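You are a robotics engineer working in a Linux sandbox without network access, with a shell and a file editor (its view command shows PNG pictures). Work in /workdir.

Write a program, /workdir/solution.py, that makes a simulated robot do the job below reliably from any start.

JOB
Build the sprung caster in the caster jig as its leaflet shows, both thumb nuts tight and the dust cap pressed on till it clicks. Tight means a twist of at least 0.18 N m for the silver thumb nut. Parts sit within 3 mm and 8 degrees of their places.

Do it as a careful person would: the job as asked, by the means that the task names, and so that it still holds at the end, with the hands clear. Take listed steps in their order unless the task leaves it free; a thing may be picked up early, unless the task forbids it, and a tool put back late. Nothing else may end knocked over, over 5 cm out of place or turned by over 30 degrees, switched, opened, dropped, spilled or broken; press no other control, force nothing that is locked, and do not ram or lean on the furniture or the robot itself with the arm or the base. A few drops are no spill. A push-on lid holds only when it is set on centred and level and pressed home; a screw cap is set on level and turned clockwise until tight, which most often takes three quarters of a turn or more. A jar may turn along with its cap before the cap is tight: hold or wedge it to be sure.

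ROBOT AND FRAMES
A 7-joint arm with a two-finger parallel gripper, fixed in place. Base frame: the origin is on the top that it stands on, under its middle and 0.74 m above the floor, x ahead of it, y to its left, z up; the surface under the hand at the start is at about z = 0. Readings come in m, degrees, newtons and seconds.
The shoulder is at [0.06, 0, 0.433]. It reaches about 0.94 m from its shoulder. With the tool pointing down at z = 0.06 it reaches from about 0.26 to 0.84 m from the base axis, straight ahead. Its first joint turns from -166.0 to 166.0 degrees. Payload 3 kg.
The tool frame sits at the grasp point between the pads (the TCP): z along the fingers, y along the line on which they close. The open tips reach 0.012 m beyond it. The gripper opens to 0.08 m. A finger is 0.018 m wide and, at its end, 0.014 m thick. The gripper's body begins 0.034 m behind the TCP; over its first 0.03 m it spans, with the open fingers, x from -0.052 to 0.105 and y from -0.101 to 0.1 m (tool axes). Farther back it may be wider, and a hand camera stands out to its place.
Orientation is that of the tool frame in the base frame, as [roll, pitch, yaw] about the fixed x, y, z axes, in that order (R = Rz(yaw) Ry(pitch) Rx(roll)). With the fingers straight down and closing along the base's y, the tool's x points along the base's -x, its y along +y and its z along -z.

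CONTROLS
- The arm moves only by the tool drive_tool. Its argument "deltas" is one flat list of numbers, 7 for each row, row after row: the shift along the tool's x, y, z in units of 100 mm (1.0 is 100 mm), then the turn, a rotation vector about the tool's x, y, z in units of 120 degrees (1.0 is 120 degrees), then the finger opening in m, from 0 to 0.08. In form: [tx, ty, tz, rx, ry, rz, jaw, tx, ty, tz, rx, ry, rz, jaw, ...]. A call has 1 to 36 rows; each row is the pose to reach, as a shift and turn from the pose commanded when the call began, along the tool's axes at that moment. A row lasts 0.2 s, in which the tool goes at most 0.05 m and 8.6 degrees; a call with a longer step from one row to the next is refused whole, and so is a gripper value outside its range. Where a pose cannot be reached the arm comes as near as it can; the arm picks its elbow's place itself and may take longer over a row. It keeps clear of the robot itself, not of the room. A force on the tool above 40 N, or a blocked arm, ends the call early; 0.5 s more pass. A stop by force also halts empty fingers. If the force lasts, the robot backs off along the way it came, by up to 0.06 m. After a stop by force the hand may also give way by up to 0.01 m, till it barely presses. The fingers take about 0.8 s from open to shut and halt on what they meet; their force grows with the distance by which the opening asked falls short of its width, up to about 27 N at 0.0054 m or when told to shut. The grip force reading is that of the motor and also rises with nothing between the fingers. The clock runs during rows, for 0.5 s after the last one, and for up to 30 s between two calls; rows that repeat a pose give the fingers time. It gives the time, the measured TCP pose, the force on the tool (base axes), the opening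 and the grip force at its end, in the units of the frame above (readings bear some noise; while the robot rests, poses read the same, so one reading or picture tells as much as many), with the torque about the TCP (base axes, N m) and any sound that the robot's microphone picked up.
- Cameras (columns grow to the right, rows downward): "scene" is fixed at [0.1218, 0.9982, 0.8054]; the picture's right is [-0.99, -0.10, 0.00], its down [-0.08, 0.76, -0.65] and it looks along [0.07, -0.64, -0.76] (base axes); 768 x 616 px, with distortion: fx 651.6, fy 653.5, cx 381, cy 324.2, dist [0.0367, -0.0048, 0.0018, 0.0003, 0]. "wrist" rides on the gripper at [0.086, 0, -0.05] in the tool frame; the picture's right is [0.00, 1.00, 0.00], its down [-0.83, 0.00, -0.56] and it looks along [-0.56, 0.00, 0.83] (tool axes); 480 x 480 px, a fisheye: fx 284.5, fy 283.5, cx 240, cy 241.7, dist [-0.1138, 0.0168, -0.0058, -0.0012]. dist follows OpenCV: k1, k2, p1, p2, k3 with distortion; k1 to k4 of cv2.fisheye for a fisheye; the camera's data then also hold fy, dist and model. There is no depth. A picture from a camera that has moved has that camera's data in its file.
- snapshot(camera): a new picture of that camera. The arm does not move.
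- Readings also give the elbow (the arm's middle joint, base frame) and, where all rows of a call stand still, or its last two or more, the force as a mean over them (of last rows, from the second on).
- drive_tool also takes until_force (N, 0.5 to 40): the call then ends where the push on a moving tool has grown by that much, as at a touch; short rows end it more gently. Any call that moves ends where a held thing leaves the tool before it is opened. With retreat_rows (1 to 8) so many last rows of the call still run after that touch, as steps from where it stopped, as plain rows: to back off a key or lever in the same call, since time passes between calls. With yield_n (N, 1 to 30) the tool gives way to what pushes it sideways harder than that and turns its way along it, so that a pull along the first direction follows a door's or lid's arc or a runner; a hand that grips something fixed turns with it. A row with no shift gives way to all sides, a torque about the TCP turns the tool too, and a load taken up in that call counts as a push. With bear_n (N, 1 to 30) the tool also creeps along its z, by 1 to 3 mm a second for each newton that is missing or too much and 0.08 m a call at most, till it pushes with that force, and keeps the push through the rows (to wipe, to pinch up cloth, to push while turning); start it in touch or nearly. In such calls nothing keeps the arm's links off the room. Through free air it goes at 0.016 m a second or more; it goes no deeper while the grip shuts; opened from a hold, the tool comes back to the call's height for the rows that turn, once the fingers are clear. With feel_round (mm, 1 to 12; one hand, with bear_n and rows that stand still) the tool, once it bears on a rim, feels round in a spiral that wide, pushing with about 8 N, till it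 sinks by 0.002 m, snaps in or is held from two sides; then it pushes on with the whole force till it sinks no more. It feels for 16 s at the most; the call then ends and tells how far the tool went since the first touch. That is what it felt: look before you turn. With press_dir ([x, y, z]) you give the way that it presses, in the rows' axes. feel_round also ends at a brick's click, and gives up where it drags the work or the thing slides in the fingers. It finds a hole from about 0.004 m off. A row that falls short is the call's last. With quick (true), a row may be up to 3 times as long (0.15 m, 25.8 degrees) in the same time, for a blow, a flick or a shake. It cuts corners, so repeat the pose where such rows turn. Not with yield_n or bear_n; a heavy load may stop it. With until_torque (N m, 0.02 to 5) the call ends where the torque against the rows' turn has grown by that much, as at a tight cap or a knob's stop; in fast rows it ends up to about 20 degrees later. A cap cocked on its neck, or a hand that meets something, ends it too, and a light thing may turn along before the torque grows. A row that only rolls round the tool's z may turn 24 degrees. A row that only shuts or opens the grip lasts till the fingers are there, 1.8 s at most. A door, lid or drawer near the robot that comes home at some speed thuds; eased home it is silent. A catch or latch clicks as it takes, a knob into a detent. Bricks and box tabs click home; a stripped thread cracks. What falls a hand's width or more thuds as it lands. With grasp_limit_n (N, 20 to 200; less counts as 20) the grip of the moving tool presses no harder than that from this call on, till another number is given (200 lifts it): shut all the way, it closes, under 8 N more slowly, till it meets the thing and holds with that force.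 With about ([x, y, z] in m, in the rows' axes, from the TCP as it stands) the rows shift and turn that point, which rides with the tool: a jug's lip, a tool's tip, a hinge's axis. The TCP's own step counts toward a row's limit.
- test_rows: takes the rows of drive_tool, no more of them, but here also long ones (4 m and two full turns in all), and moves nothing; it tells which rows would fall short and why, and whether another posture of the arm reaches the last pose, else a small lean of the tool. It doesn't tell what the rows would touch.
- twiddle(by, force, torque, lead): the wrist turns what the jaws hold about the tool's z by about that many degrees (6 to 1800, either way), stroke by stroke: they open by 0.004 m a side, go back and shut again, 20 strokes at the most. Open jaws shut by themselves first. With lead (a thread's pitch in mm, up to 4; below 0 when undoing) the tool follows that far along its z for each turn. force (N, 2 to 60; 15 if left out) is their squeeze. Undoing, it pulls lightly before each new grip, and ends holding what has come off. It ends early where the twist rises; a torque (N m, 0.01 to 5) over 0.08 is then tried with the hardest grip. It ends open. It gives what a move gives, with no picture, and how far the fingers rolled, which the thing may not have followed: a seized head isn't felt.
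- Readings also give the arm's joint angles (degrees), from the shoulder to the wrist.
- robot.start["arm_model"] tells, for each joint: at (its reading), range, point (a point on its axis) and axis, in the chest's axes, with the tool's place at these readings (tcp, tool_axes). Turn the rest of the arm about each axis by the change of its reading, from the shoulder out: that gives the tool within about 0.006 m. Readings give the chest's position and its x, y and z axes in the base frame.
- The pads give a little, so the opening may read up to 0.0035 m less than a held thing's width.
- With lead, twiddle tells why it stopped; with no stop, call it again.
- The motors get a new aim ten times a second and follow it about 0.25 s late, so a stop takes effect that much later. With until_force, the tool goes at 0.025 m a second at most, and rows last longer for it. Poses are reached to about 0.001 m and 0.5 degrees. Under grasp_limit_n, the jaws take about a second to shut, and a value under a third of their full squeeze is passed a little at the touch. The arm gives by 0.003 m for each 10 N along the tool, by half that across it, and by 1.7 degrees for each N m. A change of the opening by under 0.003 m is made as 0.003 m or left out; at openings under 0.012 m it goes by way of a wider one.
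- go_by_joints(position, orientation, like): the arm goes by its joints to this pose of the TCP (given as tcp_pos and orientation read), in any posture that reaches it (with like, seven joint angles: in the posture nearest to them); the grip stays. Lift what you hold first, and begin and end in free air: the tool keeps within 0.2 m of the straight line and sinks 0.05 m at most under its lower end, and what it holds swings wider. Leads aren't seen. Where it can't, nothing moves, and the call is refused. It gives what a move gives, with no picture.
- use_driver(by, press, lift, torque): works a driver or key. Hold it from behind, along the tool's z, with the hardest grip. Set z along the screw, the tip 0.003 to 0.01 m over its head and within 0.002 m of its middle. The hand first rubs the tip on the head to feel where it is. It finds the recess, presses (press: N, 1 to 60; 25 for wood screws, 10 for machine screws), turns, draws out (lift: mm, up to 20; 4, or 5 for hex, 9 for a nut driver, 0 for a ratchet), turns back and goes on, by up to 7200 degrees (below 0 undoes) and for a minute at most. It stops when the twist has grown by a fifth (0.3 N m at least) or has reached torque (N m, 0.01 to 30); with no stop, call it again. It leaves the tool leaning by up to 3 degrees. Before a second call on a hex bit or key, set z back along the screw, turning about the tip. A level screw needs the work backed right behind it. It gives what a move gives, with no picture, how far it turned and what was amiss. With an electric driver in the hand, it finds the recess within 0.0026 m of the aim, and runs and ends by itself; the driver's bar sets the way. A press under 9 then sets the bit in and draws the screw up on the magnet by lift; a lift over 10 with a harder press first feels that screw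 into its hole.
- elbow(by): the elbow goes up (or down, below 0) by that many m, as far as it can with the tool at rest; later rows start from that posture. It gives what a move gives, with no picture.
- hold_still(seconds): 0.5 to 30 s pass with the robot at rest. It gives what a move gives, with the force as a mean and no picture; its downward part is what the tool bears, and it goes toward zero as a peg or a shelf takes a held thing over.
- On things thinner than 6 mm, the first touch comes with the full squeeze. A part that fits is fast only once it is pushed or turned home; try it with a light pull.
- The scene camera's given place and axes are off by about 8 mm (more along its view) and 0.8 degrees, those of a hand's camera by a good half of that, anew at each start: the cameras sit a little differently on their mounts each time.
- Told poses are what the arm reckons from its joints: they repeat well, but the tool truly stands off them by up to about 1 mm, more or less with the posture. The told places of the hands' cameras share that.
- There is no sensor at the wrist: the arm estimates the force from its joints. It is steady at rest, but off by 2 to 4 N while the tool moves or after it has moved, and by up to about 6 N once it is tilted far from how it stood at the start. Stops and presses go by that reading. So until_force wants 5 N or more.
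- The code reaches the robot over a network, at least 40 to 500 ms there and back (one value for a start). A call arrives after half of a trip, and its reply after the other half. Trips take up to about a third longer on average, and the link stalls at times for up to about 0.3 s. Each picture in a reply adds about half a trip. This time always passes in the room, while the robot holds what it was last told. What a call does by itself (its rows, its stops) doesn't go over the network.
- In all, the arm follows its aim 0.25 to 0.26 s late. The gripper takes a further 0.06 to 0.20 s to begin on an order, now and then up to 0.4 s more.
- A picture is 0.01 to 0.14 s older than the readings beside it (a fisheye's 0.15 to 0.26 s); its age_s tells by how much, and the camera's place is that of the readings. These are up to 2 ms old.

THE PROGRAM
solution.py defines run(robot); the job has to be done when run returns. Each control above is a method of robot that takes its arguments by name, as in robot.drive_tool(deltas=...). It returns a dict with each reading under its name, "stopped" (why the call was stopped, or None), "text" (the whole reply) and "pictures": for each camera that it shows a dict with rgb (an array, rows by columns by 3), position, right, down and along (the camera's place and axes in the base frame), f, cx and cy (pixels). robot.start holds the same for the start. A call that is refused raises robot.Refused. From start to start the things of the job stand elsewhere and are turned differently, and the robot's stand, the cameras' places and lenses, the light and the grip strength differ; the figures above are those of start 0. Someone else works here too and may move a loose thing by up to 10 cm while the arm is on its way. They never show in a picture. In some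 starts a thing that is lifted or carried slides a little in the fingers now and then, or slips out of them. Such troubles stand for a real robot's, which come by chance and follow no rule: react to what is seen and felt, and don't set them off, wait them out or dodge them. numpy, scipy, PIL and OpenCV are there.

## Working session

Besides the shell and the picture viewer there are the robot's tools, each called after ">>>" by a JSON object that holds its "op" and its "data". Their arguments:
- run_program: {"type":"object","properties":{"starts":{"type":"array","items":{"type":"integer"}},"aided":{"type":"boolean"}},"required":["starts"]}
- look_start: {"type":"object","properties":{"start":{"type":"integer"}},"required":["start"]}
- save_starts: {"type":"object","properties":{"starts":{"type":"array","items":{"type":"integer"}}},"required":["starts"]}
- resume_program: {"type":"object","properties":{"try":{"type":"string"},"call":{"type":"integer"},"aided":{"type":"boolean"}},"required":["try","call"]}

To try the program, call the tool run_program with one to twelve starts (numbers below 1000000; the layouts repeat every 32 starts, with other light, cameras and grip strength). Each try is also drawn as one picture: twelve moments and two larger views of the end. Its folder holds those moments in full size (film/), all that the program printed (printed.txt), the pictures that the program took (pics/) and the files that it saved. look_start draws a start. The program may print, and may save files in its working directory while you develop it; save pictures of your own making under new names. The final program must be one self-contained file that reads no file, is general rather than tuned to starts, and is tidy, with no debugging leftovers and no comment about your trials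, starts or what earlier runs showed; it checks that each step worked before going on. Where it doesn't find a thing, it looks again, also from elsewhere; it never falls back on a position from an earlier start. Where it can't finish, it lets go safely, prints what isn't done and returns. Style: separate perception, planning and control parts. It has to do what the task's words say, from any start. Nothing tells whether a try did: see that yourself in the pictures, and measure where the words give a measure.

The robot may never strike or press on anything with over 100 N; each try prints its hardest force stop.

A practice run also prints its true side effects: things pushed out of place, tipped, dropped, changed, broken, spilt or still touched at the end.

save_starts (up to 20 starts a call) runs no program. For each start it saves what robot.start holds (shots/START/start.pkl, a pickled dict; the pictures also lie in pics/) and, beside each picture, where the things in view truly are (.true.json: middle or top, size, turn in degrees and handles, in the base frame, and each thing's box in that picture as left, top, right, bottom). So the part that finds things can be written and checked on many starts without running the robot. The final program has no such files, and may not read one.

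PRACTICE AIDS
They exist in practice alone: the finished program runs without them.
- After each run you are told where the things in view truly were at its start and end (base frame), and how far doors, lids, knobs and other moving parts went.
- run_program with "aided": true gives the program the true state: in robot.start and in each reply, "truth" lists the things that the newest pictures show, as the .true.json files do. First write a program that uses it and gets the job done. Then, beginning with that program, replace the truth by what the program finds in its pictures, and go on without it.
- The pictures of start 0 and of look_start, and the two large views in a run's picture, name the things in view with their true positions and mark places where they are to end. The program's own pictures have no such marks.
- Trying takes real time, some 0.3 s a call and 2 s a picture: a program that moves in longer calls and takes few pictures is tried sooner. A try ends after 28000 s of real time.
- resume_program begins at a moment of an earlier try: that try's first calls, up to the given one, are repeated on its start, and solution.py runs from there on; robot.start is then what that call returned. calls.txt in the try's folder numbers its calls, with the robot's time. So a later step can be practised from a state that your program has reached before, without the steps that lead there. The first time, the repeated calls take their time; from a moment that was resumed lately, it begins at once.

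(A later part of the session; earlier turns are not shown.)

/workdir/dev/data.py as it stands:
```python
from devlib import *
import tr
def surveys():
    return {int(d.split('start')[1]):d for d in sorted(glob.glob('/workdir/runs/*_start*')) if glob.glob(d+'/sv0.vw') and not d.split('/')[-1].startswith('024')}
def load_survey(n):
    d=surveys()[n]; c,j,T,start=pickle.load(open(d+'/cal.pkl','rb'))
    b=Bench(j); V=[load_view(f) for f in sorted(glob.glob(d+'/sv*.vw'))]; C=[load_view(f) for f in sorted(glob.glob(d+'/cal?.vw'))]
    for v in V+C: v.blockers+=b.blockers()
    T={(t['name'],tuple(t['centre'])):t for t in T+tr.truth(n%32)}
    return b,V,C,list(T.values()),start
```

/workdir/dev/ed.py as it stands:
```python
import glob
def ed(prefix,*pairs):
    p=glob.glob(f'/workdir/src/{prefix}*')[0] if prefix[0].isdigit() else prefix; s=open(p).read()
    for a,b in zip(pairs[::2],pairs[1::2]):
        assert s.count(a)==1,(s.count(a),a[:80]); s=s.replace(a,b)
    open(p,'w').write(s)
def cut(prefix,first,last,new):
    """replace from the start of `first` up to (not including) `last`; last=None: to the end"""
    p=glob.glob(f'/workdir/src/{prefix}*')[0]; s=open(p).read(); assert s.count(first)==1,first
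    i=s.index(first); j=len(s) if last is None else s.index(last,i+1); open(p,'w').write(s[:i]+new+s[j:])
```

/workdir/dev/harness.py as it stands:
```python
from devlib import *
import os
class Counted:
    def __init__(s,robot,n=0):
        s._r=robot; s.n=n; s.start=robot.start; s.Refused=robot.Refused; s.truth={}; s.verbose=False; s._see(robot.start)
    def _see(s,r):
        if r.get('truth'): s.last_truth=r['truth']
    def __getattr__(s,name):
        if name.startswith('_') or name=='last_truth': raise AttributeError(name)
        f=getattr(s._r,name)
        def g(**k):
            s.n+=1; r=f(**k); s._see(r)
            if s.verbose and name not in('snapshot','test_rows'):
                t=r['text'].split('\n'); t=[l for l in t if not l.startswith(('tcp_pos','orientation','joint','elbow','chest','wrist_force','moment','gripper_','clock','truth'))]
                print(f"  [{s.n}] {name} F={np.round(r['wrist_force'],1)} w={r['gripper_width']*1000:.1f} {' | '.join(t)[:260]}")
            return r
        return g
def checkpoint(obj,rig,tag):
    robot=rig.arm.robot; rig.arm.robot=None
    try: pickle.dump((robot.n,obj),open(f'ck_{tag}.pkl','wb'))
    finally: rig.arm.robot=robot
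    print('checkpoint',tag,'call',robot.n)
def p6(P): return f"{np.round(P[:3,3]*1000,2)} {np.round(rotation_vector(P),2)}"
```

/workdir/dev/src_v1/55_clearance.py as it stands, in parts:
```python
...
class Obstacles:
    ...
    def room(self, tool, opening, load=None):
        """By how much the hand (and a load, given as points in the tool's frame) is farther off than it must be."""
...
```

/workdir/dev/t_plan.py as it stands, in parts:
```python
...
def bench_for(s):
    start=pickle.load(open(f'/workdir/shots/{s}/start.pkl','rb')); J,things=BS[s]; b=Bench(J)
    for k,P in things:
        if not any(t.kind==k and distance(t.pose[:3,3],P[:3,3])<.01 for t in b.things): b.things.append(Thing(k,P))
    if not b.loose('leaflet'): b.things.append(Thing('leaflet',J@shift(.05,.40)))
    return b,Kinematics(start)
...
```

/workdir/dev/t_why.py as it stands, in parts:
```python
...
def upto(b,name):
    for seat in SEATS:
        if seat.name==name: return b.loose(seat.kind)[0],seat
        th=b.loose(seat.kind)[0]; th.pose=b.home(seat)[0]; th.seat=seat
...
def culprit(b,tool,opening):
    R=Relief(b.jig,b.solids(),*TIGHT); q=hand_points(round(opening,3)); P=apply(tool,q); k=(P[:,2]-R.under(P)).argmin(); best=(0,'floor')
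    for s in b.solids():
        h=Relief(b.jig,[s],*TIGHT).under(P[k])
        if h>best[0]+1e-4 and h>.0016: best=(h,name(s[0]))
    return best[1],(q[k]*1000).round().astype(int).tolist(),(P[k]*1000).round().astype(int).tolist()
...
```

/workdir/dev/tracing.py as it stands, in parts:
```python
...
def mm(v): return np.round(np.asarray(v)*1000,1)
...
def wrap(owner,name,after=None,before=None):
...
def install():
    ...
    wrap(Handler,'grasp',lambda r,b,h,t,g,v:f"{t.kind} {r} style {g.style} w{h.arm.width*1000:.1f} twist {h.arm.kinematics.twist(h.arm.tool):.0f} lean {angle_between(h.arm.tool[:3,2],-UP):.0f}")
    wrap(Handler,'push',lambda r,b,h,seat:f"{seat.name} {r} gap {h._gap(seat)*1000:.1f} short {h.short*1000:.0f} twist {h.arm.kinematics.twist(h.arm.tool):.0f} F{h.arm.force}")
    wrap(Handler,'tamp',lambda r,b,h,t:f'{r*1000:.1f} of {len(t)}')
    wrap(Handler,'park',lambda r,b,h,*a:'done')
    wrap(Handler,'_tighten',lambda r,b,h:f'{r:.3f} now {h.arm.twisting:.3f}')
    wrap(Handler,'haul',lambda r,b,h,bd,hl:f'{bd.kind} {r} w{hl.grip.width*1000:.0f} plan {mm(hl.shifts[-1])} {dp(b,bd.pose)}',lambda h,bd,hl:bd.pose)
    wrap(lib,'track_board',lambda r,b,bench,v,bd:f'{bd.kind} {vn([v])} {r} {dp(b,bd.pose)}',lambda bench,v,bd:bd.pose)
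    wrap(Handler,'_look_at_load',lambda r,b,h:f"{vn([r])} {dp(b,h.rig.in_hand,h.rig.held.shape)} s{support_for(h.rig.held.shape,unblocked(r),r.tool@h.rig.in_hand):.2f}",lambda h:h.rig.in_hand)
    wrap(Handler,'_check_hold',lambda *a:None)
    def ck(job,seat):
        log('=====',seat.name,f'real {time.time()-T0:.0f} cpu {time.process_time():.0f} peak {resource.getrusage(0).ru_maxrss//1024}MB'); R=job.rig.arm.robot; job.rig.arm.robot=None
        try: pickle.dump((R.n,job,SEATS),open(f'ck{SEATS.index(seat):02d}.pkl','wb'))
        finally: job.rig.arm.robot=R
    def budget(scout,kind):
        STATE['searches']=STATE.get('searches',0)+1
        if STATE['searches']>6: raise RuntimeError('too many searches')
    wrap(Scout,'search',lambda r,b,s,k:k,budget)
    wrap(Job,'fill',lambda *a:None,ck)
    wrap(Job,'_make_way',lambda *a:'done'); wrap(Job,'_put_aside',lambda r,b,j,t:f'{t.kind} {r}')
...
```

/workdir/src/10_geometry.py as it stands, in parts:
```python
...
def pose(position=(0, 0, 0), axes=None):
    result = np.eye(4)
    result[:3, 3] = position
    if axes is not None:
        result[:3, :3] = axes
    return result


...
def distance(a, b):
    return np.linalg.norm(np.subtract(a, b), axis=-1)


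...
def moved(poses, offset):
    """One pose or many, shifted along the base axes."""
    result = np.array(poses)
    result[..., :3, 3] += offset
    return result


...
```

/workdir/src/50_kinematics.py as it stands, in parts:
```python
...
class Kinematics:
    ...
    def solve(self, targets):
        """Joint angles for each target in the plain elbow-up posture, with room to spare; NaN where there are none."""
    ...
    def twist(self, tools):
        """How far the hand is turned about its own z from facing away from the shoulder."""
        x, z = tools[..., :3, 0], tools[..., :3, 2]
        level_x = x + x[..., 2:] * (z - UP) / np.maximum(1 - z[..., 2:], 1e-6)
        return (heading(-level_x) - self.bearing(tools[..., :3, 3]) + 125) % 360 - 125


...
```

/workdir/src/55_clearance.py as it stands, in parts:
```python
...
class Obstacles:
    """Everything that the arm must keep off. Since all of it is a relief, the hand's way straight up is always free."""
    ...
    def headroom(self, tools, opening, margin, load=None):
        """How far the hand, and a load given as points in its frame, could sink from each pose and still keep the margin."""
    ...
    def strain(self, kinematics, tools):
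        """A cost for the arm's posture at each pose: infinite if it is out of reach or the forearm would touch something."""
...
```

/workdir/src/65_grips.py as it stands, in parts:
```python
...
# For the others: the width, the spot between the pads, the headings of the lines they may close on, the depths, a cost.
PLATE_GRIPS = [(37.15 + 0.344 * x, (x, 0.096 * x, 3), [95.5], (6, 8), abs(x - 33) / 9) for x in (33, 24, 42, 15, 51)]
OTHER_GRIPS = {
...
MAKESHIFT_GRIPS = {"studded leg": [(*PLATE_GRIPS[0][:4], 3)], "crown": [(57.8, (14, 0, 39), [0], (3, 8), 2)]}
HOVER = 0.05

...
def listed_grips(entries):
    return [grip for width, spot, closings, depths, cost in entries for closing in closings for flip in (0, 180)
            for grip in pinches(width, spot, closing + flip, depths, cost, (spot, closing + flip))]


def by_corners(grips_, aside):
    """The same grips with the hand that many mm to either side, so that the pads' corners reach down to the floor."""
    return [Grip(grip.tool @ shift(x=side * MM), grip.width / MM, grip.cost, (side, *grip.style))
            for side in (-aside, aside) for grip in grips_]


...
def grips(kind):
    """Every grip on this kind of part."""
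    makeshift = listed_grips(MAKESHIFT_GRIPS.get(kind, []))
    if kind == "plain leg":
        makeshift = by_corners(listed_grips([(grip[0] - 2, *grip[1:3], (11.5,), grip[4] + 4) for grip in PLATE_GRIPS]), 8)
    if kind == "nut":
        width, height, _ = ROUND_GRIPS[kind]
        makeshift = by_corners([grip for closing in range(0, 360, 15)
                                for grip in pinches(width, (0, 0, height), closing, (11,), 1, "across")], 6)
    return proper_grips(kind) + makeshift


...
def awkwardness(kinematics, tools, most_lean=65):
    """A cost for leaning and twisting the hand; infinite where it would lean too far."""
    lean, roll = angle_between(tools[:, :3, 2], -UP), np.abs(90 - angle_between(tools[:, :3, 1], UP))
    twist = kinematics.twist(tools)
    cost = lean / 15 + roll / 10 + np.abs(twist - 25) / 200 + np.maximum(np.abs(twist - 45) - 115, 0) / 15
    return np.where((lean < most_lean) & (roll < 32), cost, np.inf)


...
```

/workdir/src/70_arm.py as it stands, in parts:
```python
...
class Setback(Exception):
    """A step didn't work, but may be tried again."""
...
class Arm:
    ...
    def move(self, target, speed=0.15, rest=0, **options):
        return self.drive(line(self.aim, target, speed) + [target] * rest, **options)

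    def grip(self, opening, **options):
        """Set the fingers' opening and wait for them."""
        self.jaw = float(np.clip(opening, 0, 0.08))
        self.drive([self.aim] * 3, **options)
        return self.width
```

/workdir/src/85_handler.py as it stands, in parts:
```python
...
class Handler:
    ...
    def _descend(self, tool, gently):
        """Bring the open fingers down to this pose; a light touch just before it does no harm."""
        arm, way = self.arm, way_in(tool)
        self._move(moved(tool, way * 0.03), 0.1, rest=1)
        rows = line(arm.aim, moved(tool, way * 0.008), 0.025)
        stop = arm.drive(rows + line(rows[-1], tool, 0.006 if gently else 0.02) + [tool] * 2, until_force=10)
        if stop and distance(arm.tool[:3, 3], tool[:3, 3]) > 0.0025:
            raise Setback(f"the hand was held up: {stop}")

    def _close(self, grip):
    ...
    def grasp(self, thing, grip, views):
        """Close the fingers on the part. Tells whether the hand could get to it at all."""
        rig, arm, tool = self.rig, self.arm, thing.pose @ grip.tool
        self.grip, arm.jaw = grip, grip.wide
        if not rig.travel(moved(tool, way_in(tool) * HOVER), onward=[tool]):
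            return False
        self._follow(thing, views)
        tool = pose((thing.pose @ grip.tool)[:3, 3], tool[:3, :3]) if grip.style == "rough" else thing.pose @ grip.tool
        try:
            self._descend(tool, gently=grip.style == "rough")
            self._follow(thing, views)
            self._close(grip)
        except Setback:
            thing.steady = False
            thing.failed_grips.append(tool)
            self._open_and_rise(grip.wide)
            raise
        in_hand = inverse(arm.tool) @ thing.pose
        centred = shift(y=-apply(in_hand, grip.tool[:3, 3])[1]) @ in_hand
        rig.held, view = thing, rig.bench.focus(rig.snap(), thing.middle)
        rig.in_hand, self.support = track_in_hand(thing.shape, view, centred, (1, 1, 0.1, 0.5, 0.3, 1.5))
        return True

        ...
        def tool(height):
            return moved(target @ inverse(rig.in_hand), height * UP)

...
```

```bash
cd /workdir/dev; grep -e '^1 ' -e '^4 ' -e '^0 ' -e '^16 ' -e '^24 ' plan2.txt | cut -c1-200; python - <<'E'
from t_why import *
b,kin=bench_for(30); th,seat=upto(b,'plain leg')
O=Obstacles(b); opts=grips(th.kind); T=np.array([th.pose@g.tool for g in opts]); aw=awkwardness(kin,T)
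ok=np.flatnonzero(np.isfinite(aw)); room=O.headroom(T[ok],[opts[k].wide for k in ok],TIGHT); ik=np.isfinite(kin.solve(T[ok])[:,0]); st_=O.strain(kin,T[ok])
for j in np.argsort(-room)[:14]:
    k=ok[j]; print(opts[k].style,f'room {room[j]*1000:.1f} ik {ik[j]} strain {st_[j]:.1f} twist {kin.twist(T[k]):.0f}',culprit(b,T[k],opts[k].wide))
E
```

```text
0 studded leg:p0d0 c3.6; plain leg:p-10d6 c4.6; axle nut:park(p-1d0,t0)p0d5 c0.6; dust cap:p100d3 c3.8 13s
1 wheel:p-30d5 c3.4; plain leg:p-10d6 c4.0; axle nut:park(p-1d0,t0)p0d5 c0.6; pivot nut:3srough(lean42 purchase8.0 skew4)park(p-30d5,t0)p0d5 c0.6 14s
4 pivot nut:park(p1d-170,t180)park(p1d-140,t110)park(p90d5,t50)park(p40d5,t0)p0d5 c0.6 6s
16 early nut park(p1d0,t0); plain leg:p40d8 c6.0 6s
24 plain leg:haul(w12 [130.  42.] n10 off82/30)1s p-10d6 c3.9; axle nut:park(p1d0,t0)p0d5 c0.6; pivot nut:park(p80d7,t30)p0d5 c0.6; back haul(w12 [-135.  -43.] n10 off1/2)1s 8s
(8, ((51, 4.896, 3), 275.5), 0, 11.5) room -87.0 ik False strain inf twist 32 ('stand', [-9, 32, 12], [135, 188, 21])
(-8, ((24, 2.3040000000000003, 3), 275.5), 0, 11.5) room -87.0 ik True strain 0.0 twist 27 ('stand', [-2, 28, 12], [139, 224, 21])
(-8, ((15, 1.44, 3), 275.5), 0, 11.5) room -87.0 ik True strain inf twist 26 ('stand', [6, 26, 12], [140, 225, 21])
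(-8, ((42, 4.032, 3), 95.5), 0, 11.5) room -87.0 ik False strain inf twist 211 ('stand', [-9, -46, 12], [122, 178, 20])
(-8, ((15, 1.44, 3), 95.5), 0, 11.5) room -87.0 ik True strain 0.0 twist 208 ('stand', [-9, -40, 12], [126, 205, 20])
(-8, ((42, 4.032, 3), 275.5), 0, 11.5) room -87.0 ik False strain inf twist 29 ('stand', [-9, 31, 12], [135, 213, 21])
(8, ((42, 4.032, 3), 95.5), 0, 11.5) room -87.0 ik False strain inf twist 209 ('stand', [-9, -46, 12], [121, 194, 20])
(8, ((24, 2.3040000000000003, 3), 275.5), 0, 11.5) room -87.0 ik False strain inf twist 29 ('stand', [-9, 28, 12], [139, 215, 21])
(-8, ((51, 4.896, 3), 95.5), 0, 11.5) room -87.0 ik False strain inf twist 212 ('stand', [-9, -47, 12], [121, 169, 20])
(8, ((33, 3.168, 3), 275.5), 0, 11.5) room -87.0 ik False strain inf twist 30 ('stand', [-9, 30, 12], [137, 206, 21])
(8, ((33, 3.168, 3), 95.5), 0, 11.5) room -87.0 ik False strain inf twist 208 ('stand', [-9, -44, 12], [123, 203, 20])
(-8, ((51, 4.896, 3), 275.5), 0, 11.5) room -87.0 ik False strain inf twist 30 ('stand', [-9, 32, 12], [134, 204, 21])
(8, ((42, 4.032, 3), 275.5), 0, 11.5) room -87.0 ik False strain inf twist 31 ('stand', [-9, 31, 12], [136, 197, 21])
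(-8, ((33, 3.168, 3), 275.5), 0, 11.5) room -87.0 ik True strain 0.0 twist 28 ('stand', [-9, 30, 12], [137, 222, 21])
```

```bash
cd /workdir/dev; python - <<'E'
from ed import *
cut('65','PLATE_GRIPS = [','HOVER = 0.05','''PLATE_GRIPS = [(37.15 + 0.344 * x, (x, 0.096 * x, 3), [95.5], (6, 8, 10.6), abs(x - 33) / 6) for x in (33, 24, 42, 15, 51, 3)]
OTHER_GRIPS = {
    "studded leg": [(72.2, (31.0, 9.0, 42), [16.2], (0, 8), 0), (34.5, (64.9, 5.0, 38), [102.5], (0, 5), 1)]
                   + [(7.7, (*stud, 45), range(0, 180, 15), (0,), 4) for stud in (AXLE, PIVOT)],
    "plain leg": PLATE_GRIPS[:3],
    "crown": [(30.0, (22, 0, 28), [90], (5, 0), 0)],
}
# These serve only to fetch a part or to turn it over.
MAKESHIFT_GRIPS = {"studded leg": [(*PLATE_GRIPS[0][:4], 3)], "plain leg": PLATE_GRIPS[3:],
                   "crown": [(57.8, (14, 0, 39), [0], (3, 8), 3)]}
# On a thin plate the fingers go this much lower than planned, and may touch what it lies on.
SINK = {"plain leg": 1.3 * MM}
''')
ed('65','''        makeshift = by_corners(listed_grips([(grip[0] - 2, *grip[1:3], (11.5,), grip[4] + 4) for grip in PLATE_GRIPS]), 8)''',
 '''        makeshift += by_corners(listed_grips([(grip[0] - 2, *grip[1:3], (11.5,), grip[4] + 5) for grip in PLATE_GRIPS[:3]]), 8)''')
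ed('85','''            self._descend(tool, gently=grip.style == "rough")
''','''            self._descend(moved(tool, -UP * SINK.get(thing.kind, 0)), gently=grip.style == "rough" or thing.kind in SINK)
''','''        if stop and distance(arm.tool[:3, 3], tool[:3, 3]) > 0.0025:
            raise Setback(f"the hand was held up: {stop}")
''','''        lag = (tool - arm.tool)[:3, 3]
        if stop and np.linalg.norm(lag) > 0.0025:
            raise Setback(f"the hand was held up: {stop}")
        if not stop and np.linalg.norm(lag) > 0.0012:
            arm.move(moved(tool, lag), 0.005, rest=1, until_force=6)
''')
ed('/workdir/dev/tracing.py',"    wrap(Handler,'_check_hold',lambda *a:None)\n","    wrap(Handler,'_check_hold',lambda *a:None)\n    wrap(Handler,'_descend',lambda r,b,h,tool,**k:f'lag {mm((h.arm.tool-tool)[:3,3])} aim {mm((h.arm.aim-tool)[:3,3])} F{h.arm.force}')\n")
E
(python t_plan.py 30 0 1 4 12 16 17 > p1.txt 2>&1 & python t_plan.py 18 21 24 27 11 23 > p2.txt 2>&1; wait); sort -n p1.txt p2.txt | cut -c1-330
```

```text
0 studded leg:(0,0)w34 c3.6; plain leg:(-10,6)w49 c4.6; axle nut:park((0,11)-6,t0)(0,5)across c0.6; dust cap:(100,3)across c3.8 8s
1 wheel:(-30,5)across c3.4; plain leg:(0,10.6)w52 c3.7; axle nut:park((0,11)-6,t0)(0,5)across c0.6; pivot nut:2srough(lean41 purchase6.5 skew6)(0,9)across c4.6 9s
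4 pivot nut:park((-170,11)6,t180)park((-140,11)6,t110)park((80,5)across,t30)(0,5)across c0.6 7s
11 studded leg:(0,0)w8 c4.8; plain leg:haul(w12 [44. 56.] n6 off45/15)3s (-10,6)w49 c4.0; back haul(w12 [-47. -60.] n6 off2/1)3s 14s
12 dust cap:park((-110,3)across,t90)(-90,3)across c0.6 5s
16 early nut park((0,11)6,t0); plain leg:(40,8)w49 c6.0 6s
17 studded leg:(-10,0)w34 c4.6; crown:park((30,5)w30,t0)(0,5)w30 c0.6; plain leg:haul(w12 [69. 77.] n7 off69/22)2s (0,10.6)w45 c3.4; axle nut:4srough(lean38 purchase5.0 skew3)(0,5)across c0.6; back haul(w12 [-69. -70.] n7 off4/2)1s 13s
18 studded leg:(0,0)w34 c5.1; bumper:park((70,9)across,t10)(0,2)across c0.6; plain leg:park((-40,11.5)-8,t10)(0,10.6)w49 c1.8 9s
21 crown:park((10,3)w58,t0)(0,5)w30 c1.1; plain leg:haul(w12 [-97. -89.] n9 off122/14)1s (0,10.6)w52 c5.3; barrel:haul(w8 [-29.  -6.] n2 off145/14)2s park((90,3)endways,t90)(80,3)across c1.8; dust cap:park((-100,3)across,t90)(-90,3)across c0.6; back haul(w12 [119.  84.] n13 off13/0)1s 11s
23 studded leg:(0,0)w72 c4.1; upper bearing:park((-20,11.5)across,t0)(0,10)across c0.9; plain leg:park((50,10.6)w38,t10)(0,10.6)w49 c1.4 6s
24 plain leg:haul(w12 [122.  51.] n10 off76/30)0s (40,8)w49 c7.2; axle nut:park((0,11)6,t0)(0,5)across c0.6; pivot nut:park((90,5)across,t50)park((40,5)across,t0)(0,5)across c0.6; back haul(w12 [-118.  -49.] n9 off4/0)1s 9s
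27 crown:park((0,0)w30,t0)(0,5)w30 c0.6; plain leg:haul(w12 [108.  86.] n10 off89/30)3s (0,10.6)w49 c1.8; back haul(w12 [-102.  -74.] n9 off10/2)3s 13s
30 crown:park((40,5)w30,t0)(0,5)w30 c0.6; plain leg:park((40,10.6)w38,t10)(0,10.6)w49 c1.2; axle nut:park((10,5)across,t0)(0,5)across c0.6 10s
```

>>> {"op": "run_program", "data": {"starts": [254,242,247,245,225,227,228,248], "aided": true}}

```text
start 254: the program ran to its end; ended at 1183 s after 684 calls; force stops 0; side effects: none; picture: runs/043_start254/film.png
truly, at the start (base frame, m): studded fork leg middle [0.185, 0.765, 0.05], turned 72.0 degrees; plain fork leg middle [0.169, 0.206, 0.021], turned -94.0 degrees; gold axle spacer middle [0.257, 0.775, 0.022], turned -105.0 degrees; blue-sealed bearing middle [0.325, 0.757, 0.022], turned -105.0 degrees; gold axle spacer middle [0.243, 0.722, 0.022], turned -105.0 degrees; blue-sealed bearing middle [0.311, 0.704, 0.022], turned -105.0 degrees; black crush tube middle [0.144, 0.658, 0.023], turned -105.0 degrees; yellow urethane wheel middle [0.326, 0.638, 0.025], turned 162.0 degrees; green bumper middle [0.1, 0.443, 0.02], turned -121.0 degrees; fork crown middle [0.238, 0.205, 0.03], turned 108.0 degrees; stem barrel middle [0.316, 0.251, 0.026], turned -108.0 degrees; silver thumb nut middle [0.311, 0.375, 0.008], turned -175.0 degrees; silver thumb nut middle [0.152, 0.327, 0.008], turned -44.0 degrees; black dust cap middle [0.312, 0.192, 0.026], turned 93.0 degrees; caster leaflet middle [0.538, 0.329, 0.133], turned -101.0 degrees; wide caster kitting board middle [0.237, 0.698, 0.012], turned -105.0 degrees
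truly, at the end (base frame, m): studded fork leg middle [0.231, 0.442, 0.06], turned -90.0 degrees; plain fork leg middle [0.172, 0.156, 0.018], turned -94.0 degrees; gold axle spacer middle [0.226, 0.475, 0.07], turned -115.0 degrees; blue-sealed bearing middle [0.226, 0.475, 0.062], turned -61.0 degrees; yellow urethane wheel middle [0.226, 0.475, 0.054], turned 39.0 degrees; green bumper middle [0.217, 0.406, 0.054], turned -79.0 degrees; fork crown middle [0.243, 0.376, 0.054], turned -91.0 degrees; stem barrel middle [0.316, 0.251, 0.026], turned -143.0 degrees; silver thumb nut middle [0.311, 0.375, 0.008], turned -175.0 degrees; silver thumb nut middle [0.032, 0.446, 0.008], turned 34.0 degrees; black dust cap middle [0.312, 0.192, 0.026], turned 91.0 degrees; narrow caster kitting board middle [0.238, 0.202, 0.012], turned -94.0 degrees; caster leaflet middle [0.538, 0.329, 0.133], turned -101.0 degrees
wheel: the wheel has slipped out of the fingers
plain leg: the fingers closed to 0.0 mm instead of 38.2
plain leg: the hand can't get at the plain leg
plain leg: the hand can't get at the plain leg
plain leg: the hand can't get at the plain leg
plain leg: the hand can't get at the plain leg
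plain leg: the hand can't get at the plain leg
plain leg: the hand can't get at the plain leg
plain leg: the hand can't get at the plain leg
plain leg: the hand can't get at the plain leg
plain leg: the hand can't get at the plain leg
plain leg: the hand can't get at the plain leg
Not finished: the plain leg could not be fitted. Not fitted: plain leg, axle nut, pivot nut, barrel, dust cap.
real 1546s cpu 200s

start 242: the program ran to its end; ended at 908 s after 501 calls; force stops 0; side effects: none; picture: runs/043_start242/film.png
truly, at the start (base frame, m): studded fork leg middle [0.373, 0.511, 0.039], turned -143.0 degrees; plain fork leg middle [0.252, 0.143, 0.021], turned -77.0 degrees; gold axle spacer middle [0.285, 0.723, 0.022], turned -95.0 degrees; blue-sealed bearing middle [0.355, 0.718, 0.022], turned -95.0 degrees; gold axle spacer middle [0.28, 0.668, 0.022], turned -95.0 degrees; blue-sealed bearing middle [0.35, 0.663, 0.022], turned -95.0 degrees; black crush tube middle [0.194, 0.588, 0.023], turned -95.0 degrees; yellow urethane wheel middle [0.135, 0.298, 0.015], turned -154.0 degrees; green bumper middle [0.413, 0.604, 0.011], turned 91.0 degrees; fork crown middle [0.319, 0.161, 0.03], turned 125.0 degrees; stem barrel middle [0.38, 0.228, 0.026], turned -92.0 degrees; silver thumb nut middle [0.149, 0.38, 0.008], turned 15.0 degrees; silver thumb nut middle [0.355, -0.021, 0.008], turned 131.0 degrees; black dust cap middle [0.394, 0.17, 0.026], turned 109.0 degrees; wide caster kitting board middle [0.278, 0.644, 0.012], turned -95.0 degrees
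truly, at the end (base frame, m): studded fork leg middle [0.281, 0.395, 0.06], turned -90.0 degrees; plain fork leg middle [0.281, 0.394, 0.077], turned -91.0 degrees; yellow urethane wheel middle [0.275, 0.426, 0.054], turned 71.0 degrees; green bumper middle [0.266, 0.359, 0.054], turned 72.0 degrees; fork crown middle [0.294, 0.328, 0.054], turned -89.0 degrees; stem barrel middle [0.294, 0.304, 0.054], turned -20.0 degrees; silver thumb nut middle [0.275, 0.427, 0.089], turned -32.0 degrees; silver thumb nut middle [0.293, 0.364, 0.096], turned -149.0 degrees; black dust cap middle [0.295, 0.276, 0.054], turned -27.0 degrees; narrow caster kitting board middle [0.319, 0.158, 0.012], turned -77.0 degrees; caster leaflet middle [0.639, 0.398, 0.133], turned -91.0 degrees; wide caster kitting board middle [0.278, 0.643, 0.012], turned -95.0 degrees
The caster is built.
real 2483s cpu 92s

start 247: the program ran to its end; ended at 1212 s after 626 calls; force stops 0; side effects: none; picture: runs/043_start247/film.png
truly, at the start (base frame, m): studded fork leg middle [0.63, 0.388, 0.036], turned 4.0 degrees; plain fork leg middle [0.219, -0.029, 0.021], turned -129.0 degrees; gold axle spacer middle [0.708, 0.269, 0.022], turned -135.0 degrees; blue-sealed bearing middle [0.757, 0.22, 0.022], turned -135.0 degrees; gold axle spacer middle [0.669, 0.231, 0.022], turned -135.0 degrees; blue-sealed bearing middle [0.718, 0.181, 0.022], turned -135.0 degrees; black crush tube middle [0.551, 0.226, 0.023], turned -135.0 degrees; yellow urethane wheel middle [0.512, -0.024, 0.015], turned -33.0 degrees; green bumper middle [0.547, 0.34, 0.02], turned 42.0 degrees; fork crown middle [0.274, -0.071, 0.03], turned 72.0 degrees; stem barrel middle [0.364,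 -0.079, 0.026], turned -144.0 degrees; silver thumb nut middle [0.366, 0.071, 0.008], turned -14.0 degrees; silver thumb nut middle [0.269, -0.24, 0.008], turned -145.0 degrees; black dust cap middle [0.327, -0.125, 0.026], turned 57.0 degrees; wide caster kitting board middle [0.651, 0.213, 0.012], turned -135.0 degrees
truly, at the end (base frame, m): studded fork leg middle [0.477, 0.081, 0.06], turned -136.0 degrees; plain fork leg middle [0.478, 0.08, 0.077], turned -135.0 degrees; gold axle spacer middle [0.496, 0.107, 0.07], turned -141.0 degrees; yellow urethane wheel middle [0.496, 0.107, 0.054], turned 26.0 degrees; green bumper middle [0.441, 0.066, 0.054], turned -62.0 degrees; fork crown middle [0.439, 0.025, 0.054], turned -134.0 degrees; stem barrel middle [0.422, 0.007, 0.054], turned -48.0 degrees; silver thumb nut middle [0.496, 0.107, 0.089], turned 32.0 degrees; silver thumb nut middle [0.464, 0.051, 0.096], turned -41.0 degrees; black dust cap middle [0.402, -0.012, 0.054], turned -177.0 degrees; narrow caster kitting board middle [0.275, -0.076, 0.012], turned -133.0 degrees; caster leaflet middle [0.669, -0.188, 0.133], turned -126.0 degrees; wide caster kitting board middle [0.651, 0.213, 0.012], turned -135.0 degrees
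plain leg: the fingers closed to 0.0 mm instead of 38.2
pivot nut: the hand was held up: stopped in row 6: the arm was blocked; the commanded pose is now the measured one
The caster is built.
real 2508s cpu 137s

start 245: the program ran to its end; ended at 1602 s after 828 calls; force stops 0; side effects: none; picture: runs/043_start245/film.png
truly, at the start (base frame, m): studded fork leg middle [0.532, 0.33, 0.05], turned 29.0 degrees; plain fork leg middle [0.151, -0.149, 0.021], turned -159.0 degrees; gold axle spacer middle [0.577, 0.278, 0.022], turned -160.0 degrees; blue-sealed bearing middle [0.601, 0.212, 0.022], turned -160.0 degrees; gold axle spacer middle [0.525, 0.259, 0.022], turned -160.0 degrees; blue-sealed bearing middle [0.549, 0.193, 0.022], turned -160.0 degrees; black crush tube middle [0.416, 0.304, 0.023], turned -160.0 degrees; yellow urethane wheel middle [0.459, -0.11, 0.015], turned 55.0 degrees; green bumper middle [0.343, -0.077, 0.02], turned 166.0 degrees; fork crown middle [0.179, -0.212, 0.03], turned 39.0 degrees; stem barrel middle [0.254, -0.263, 0.026], turned -179.0 degrees; silver thumb nut middle [0.544, 0.004, 0.008], turned -30.0 degrees; silver thumb nut middle [0.1, -0.248, 0.018], turned -164.0 degrees; black dust cap middle [0.199, -0.285, 0.026], turned 26.0 degrees; caster leaflet middle [0.584, -0.302, 0.133], turned -136.0 degrees; narrow caster kitting board middle [0.176, -0.213, 0.012], turned -159.0 degrees
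truly, at the end (base frame, m): studded fork leg middle [0.407, 0.01, 0.06], turned -135.0 degrees; plain fork leg middle [0.407, 0.01, 0.077], turned -135.0 degrees; yellow urethane wheel middle [0.425, 0.036, 0.054], turned 68.0 degrees; green bumper middle [0.371, -0.006, 0.054], turned 100.0 degrees; fork crown middle [0.368, -0.045, 0.054], turned -134.0 degrees; stem barrel middle [0.351, -0.062, 0.054], turned -47.0 degrees; silver thumb nut middle [0.425, 0.037, 0.089], turned -32.0 degrees; silver thumb nut middle [0.395, -0.02, 0.096], turned -147.0 degrees; black dust cap middle [0.331, -0.081, 0.054], turned -47.0 degrees; narrow caster kitting board middle [0.188, -0.217, 0.012], turned -151.0 degrees; caster leaflet middle [0.584, -0.302, 0.133], turned -136.0 degrees; wide caster kitting board middle [0.502, 0.25, 0.012], turned -160.0 degrees
plain leg: the fingers closed to 0.0 mm instead of 48.5
The caster is built.
real 2948s cpu 186s

start 225: the program ran to its end; ended at 970 s after 545 calls; force stops 0; side effects: none; picture: runs/043_start225/film.png
truly, at the start (base frame, m): studded fork leg middle [0.585, 0.356, 0.037], turned -144.0 degrees; plain fork leg middle [0.141, -0.224, 0.021], turned -96.0 degrees; gold axle spacer middle [0.596, 0.263, 0.022], turned -128.0 degrees; blue-sealed bearing middle [0.651, 0.22, 0.022], turned -128.0 degrees; gold axle spacer middle [0.562, 0.22, 0.022], turned -128.0 degrees; blue-sealed bearing middle [0.617, 0.177, 0.022], turned -128.0 degrees; black crush tube middle [0.445, 0.202, 0.023], turned -128.0 degrees; yellow urethane wheel middle [0.198, 0.058, 0.015], turned 19.0 degrees; green bumper middle [0.533, -0.001, 0.02], turned 20.0 degrees; fork crown middle [0.21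, -0.229, 0.03], turned 105.0 degrees; stem barrel middle [0.29, -0.186, 0.026], turned -108.0 degrees; silver thumb nut middle [0.453, 0.094, 0.008], turned 21.0 degrees; silver thumb nut middle [0.209, -0.137, 0.012], turned 156.0 degrees; black dust cap middle [0.284, -0.245, 0.026], turned 90.0 degrees; caster leaflet middle [0.568, -0.268, 0.133], turned -129.0 degrees; wide caster kitting board middle [0.546, 0.201, 0.012], turned -128.0 degrees
truly, at the end (base frame, m): studded fork leg middle [0.407, 0.01, 0.06], turned -135.0 degrees; plain fork leg middle [0.407, 0.009, 0.077], turned -135.0 degrees; yellow urethane wheel middle [0.426, 0.036, 0.054], turned 5.0 degrees; green bumper middle [0.371, -0.006, 0.054], turned -51.0 degrees; fork crown middle [0.369, -0.046, 0.054], turned -134.0 degrees; stem barrel middle [0.352, -0.063, 0.054], turned -49.0 degrees; silver thumb nut middle [0.425, 0.037, 0.089], turned 31.0 degrees; silver thumb nut middle [0.395, -0.02, 0.096], turned -129.0 degrees; black dust cap middle [0.333, -0.083, 0.054], turned 155.0 degrees; caster leaflet middle [0.568, -0.268, 0.133], turned -129.0 degrees; narrow caster kitting board middle [0.21, -0.232, 0.012], turned -96.0 degrees; wide caster kitting board middle [0.546, 0.201, 0.012], turned -128.0 degrees
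The caster is built.
real 2384s cpu 109s

start 227: the program ran to its end; ended at 1007 s after 508 calls; force stops 0; side effects: none; picture: runs/043_start227/film.png
truly, at the start (base frame, m): studded fork leg middle [0.537, 0.357, 0.032], turned 29.0 degrees; plain fork leg middle [0.309, -0.114, 0.021], turned -106.0 degrees; gold axle spacer middle [0.734, 0.311, 0.022], turned -135.0 degrees; blue-sealed bearing middle [0.783, 0.262, 0.022], turned -135.0 degrees; gold axle spacer middle [0.695, 0.273, 0.022], turned -135.0 degrees; blue-sealed bearing middle [0.744, 0.223, 0.022], turned -135.0 degrees; black crush tube middle [0.577, 0.268, 0.023], turned -135.0 degrees; yellow urethane wheel middle [0.368, 0.249, 0.015], turned -67.0 degrees; green bumper middle [0.77, 0.367, 0.02], turned 3.0 degrees; fork crown middle [0.376, -0.13, 0.03], turned 95.0 degrees; stem barrel middle [0.463, -0.102, 0.026], turned -119.0 degrees; silver thumb nut middle [0.845, 0.291, 0.008], turned -98.0 degrees; silver thumb nut middle [0.414, -0.041, 0.013], turned -12.0 degrees; black dust cap middle [0.446, -0.159, 0.026], turned 79.0 degrees; wide caster kitting board middle [0.677, 0.255, 0.012], turned -135.0 degrees
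truly, at the end (base frame, m): studded fork leg middle [0.513, 0.116, 0.06], turned -135.0 degrees; plain fork leg middle [0.513, 0.115, 0.077], turned -135.0 degrees; yellow urethane wheel middle [0.531, 0.142, 0.054], turned -82.0 degrees; green bumper middle [0.477, 0.101, 0.054], turned 92.0 degrees; fork crown middle [0.475, 0.06, 0.054], turned -129.0 degrees; stem barrel middle [0.458, 0.043, 0.054], turned -45.0 degrees; silver thumb nut middle [0.501, 0.086, 0.096], turned 142.0 degrees; silver thumb nut middle [0.531, 0.143, 0.089], turned -2.0 degrees; black dust cap middle [0.438, 0.023, 0.054], turned 136.0 degrees; narrow caster kitting board middle [0.375, -0.133, 0.012], turned -106.0 degrees; wide caster kitting board middle [0.677, 0.255, 0.012], turned -135.0 degrees; caster leaflet middle [0.747, -0.182, 0.133], turned -133.0 degrees
The caster is built.
real 2268s cpu 103s

start 228: the program ran to its end; ended at 1093 s after 545 calls; force stops 0; side effects: none; picture: runs/043_start228/film.png
truly, at the start (base frame, m): studded fork leg middle [0.728, 0.387, 0.032], turned 180.0 degrees; plain fork leg middle [0.315, -0.015, 0.021], turned -132.0 degrees; gold axle spacer middle [0.629, 0.354, 0.022], turned -135.0 degrees; blue-sealed bearing middle [0.679, 0.304, 0.022], turned -135.0 degrees; gold axle spacer middle [0.59, 0.315, 0.022], turned -135.0 degrees; blue-sealed bearing middle [0.64, 0.265, 0.022], turned -135.0 degrees; black crush tube middle [0.472, 0.31, 0.023], turned -135.0 degrees; yellow urethane wheel middle [0.492, 0.071, 0.015], turned 101.0 degrees; green bumper middle [0.259, 0.055, 0.02], turned 164.0 degrees; fork crown middle [0.368, -0.059, 0.03], turned 69.0 degrees; stem barrel middle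 [0.458, -0.071, 0.026], turned -145.0 degrees; silver thumb nut middle [0.415, 0.278, 0.008], turned 155.0 degrees; silver thumb nut middle [0.435, 0.029, 0.008], turned 113.0 degrees; black dust cap middle [0.418, -0.115, 0.026], turned 54.0 degrees; wide caster kitting board middle [0.573, 0.297, 0.012], turned -135.0 degrees
truly, at the end (base frame, m): studded fork leg middle [0.407, 0.151, 0.06], turned -135.0 degrees; plain fork leg middle [0.407, 0.151, 0.077], turned -135.0 degrees; yellow urethane wheel middle [0.426, 0.178, 0.054], turned 115.0 degrees; green bumper middle [0.371, 0.136, 0.054], turned 90.0 degrees; fork crown middle [0.369, 0.095, 0.054], turned -129.0 degrees; stem barrel middle [0.352, 0.078, 0.054], turned 136.0 degrees; silver thumb nut middle [0.425, 0.178, 0.089], turned 157.0 degrees; silver thumb nut middle [0.395, 0.121, 0.096], turned -77.0 degrees; black dust cap middle [0.333, 0.058, 0.054], turned -46.0 degrees; narrow caster kitting board middle [0.366, -0.061, 0.012], turned -132.0 degrees; wide caster kitting board middle [0.572, 0.297, 0.012], turned -135.0 degrees; caster leaflet middle [0.623, -0.169, 0.133], turned -137.0 degrees
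pivot nut: the arm stopped on its way: stopped in row 17: the held thing left the tool; the commanded pose is now the measured one
pivot nut: the nut has slipped out of the fingers
The caster is built.
real 2422s cpu 109s

start 248: the program ran to its end; ended at 1317 s after 699 calls; force stops 0; side effects: none; picture: runs/043_start248/film.png
truly, at the start (base frame, m): studded fork leg middle [0.571, -0.007, 0.032], turned 144.0 degrees; plain fork leg middle [0.203, -0.099, 0.021], turned -130.0 degrees; gold axle spacer middle [0.574, 0.365, 0.022], turned -115.0 degrees; blue-sealed bearing middle [0.637, 0.336, 0.022], turned -115.0 degrees; gold axle spacer middle [0.551, 0.315, 0.022], turned -115.0 degrees; blue-sealed bearing middle [0.614, 0.286, 0.022], turned -115.0 degrees; black crush tube middle [0.441, 0.27, 0.023], turned -115.0 degrees; yellow urethane wheel middle [0.494, 0.187, 0.022], turned 160.0 degrees; green bumper middle [0.499, -0.11, 0.02], turned 31.0 degrees; fork crown middle [0.258, -0.141, 0.03], turned 71.0 degrees; stem barrel middle [0.348, -0.15, 0.026], turned -144.0 degrees; silver thumb nut middle [0.338, 0.014, 0.008], turned 155.0 degrees; silver thumb nut middle [0.253, -0.263, 0.012], turned 59.0 degrees; black dust cap middle [0.31, -0.195, 0.026], turned 56.0 degrees; caster leaflet middle [0.635, -0.246, 0.133], turned -147.0 degrees; narrow caster kitting board middle [0.256, -0.143, 0.012], turned -130.0 degrees
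truly, at the end (base frame, m): studded fork leg middle [0.442, 0.045, 0.06], turned -135.0 degrees; plain fork leg middle [0.443, 0.045, 0.077], turned -135.0 degrees; yellow urethane wheel middle [0.461, 0.072, 0.054], turned -101.0 degrees; green bumper middle [0.407, 0.03, 0.054], turned -30.0 degrees; fork crown middle [0.404, -0.011, 0.054], turned -134.0 degrees; stem barrel middle [0.387, -0.028, 0.054], turned 139.0 degrees; silver thumb nut middle [0.461, 0.072, 0.089], turned 163.0 degrees; silver thumb nut middle [0.43, 0.015, 0.096], turned 32.0 degrees; black dust cap middle [0.367, -0.047, 0.054], turned 145.0 degrees; narrow caster kitting board middle [0.258, -0.127, 0.012], turned -122.0 degrees; caster leaflet middle [0.635, -0.246, 0.133], turned -147.0 degrees; wide caster kitting board middle [0.54, 0.293, 0.012], turned -115.0 degrees
The caster is built.
real 2676s cpu 161s
```

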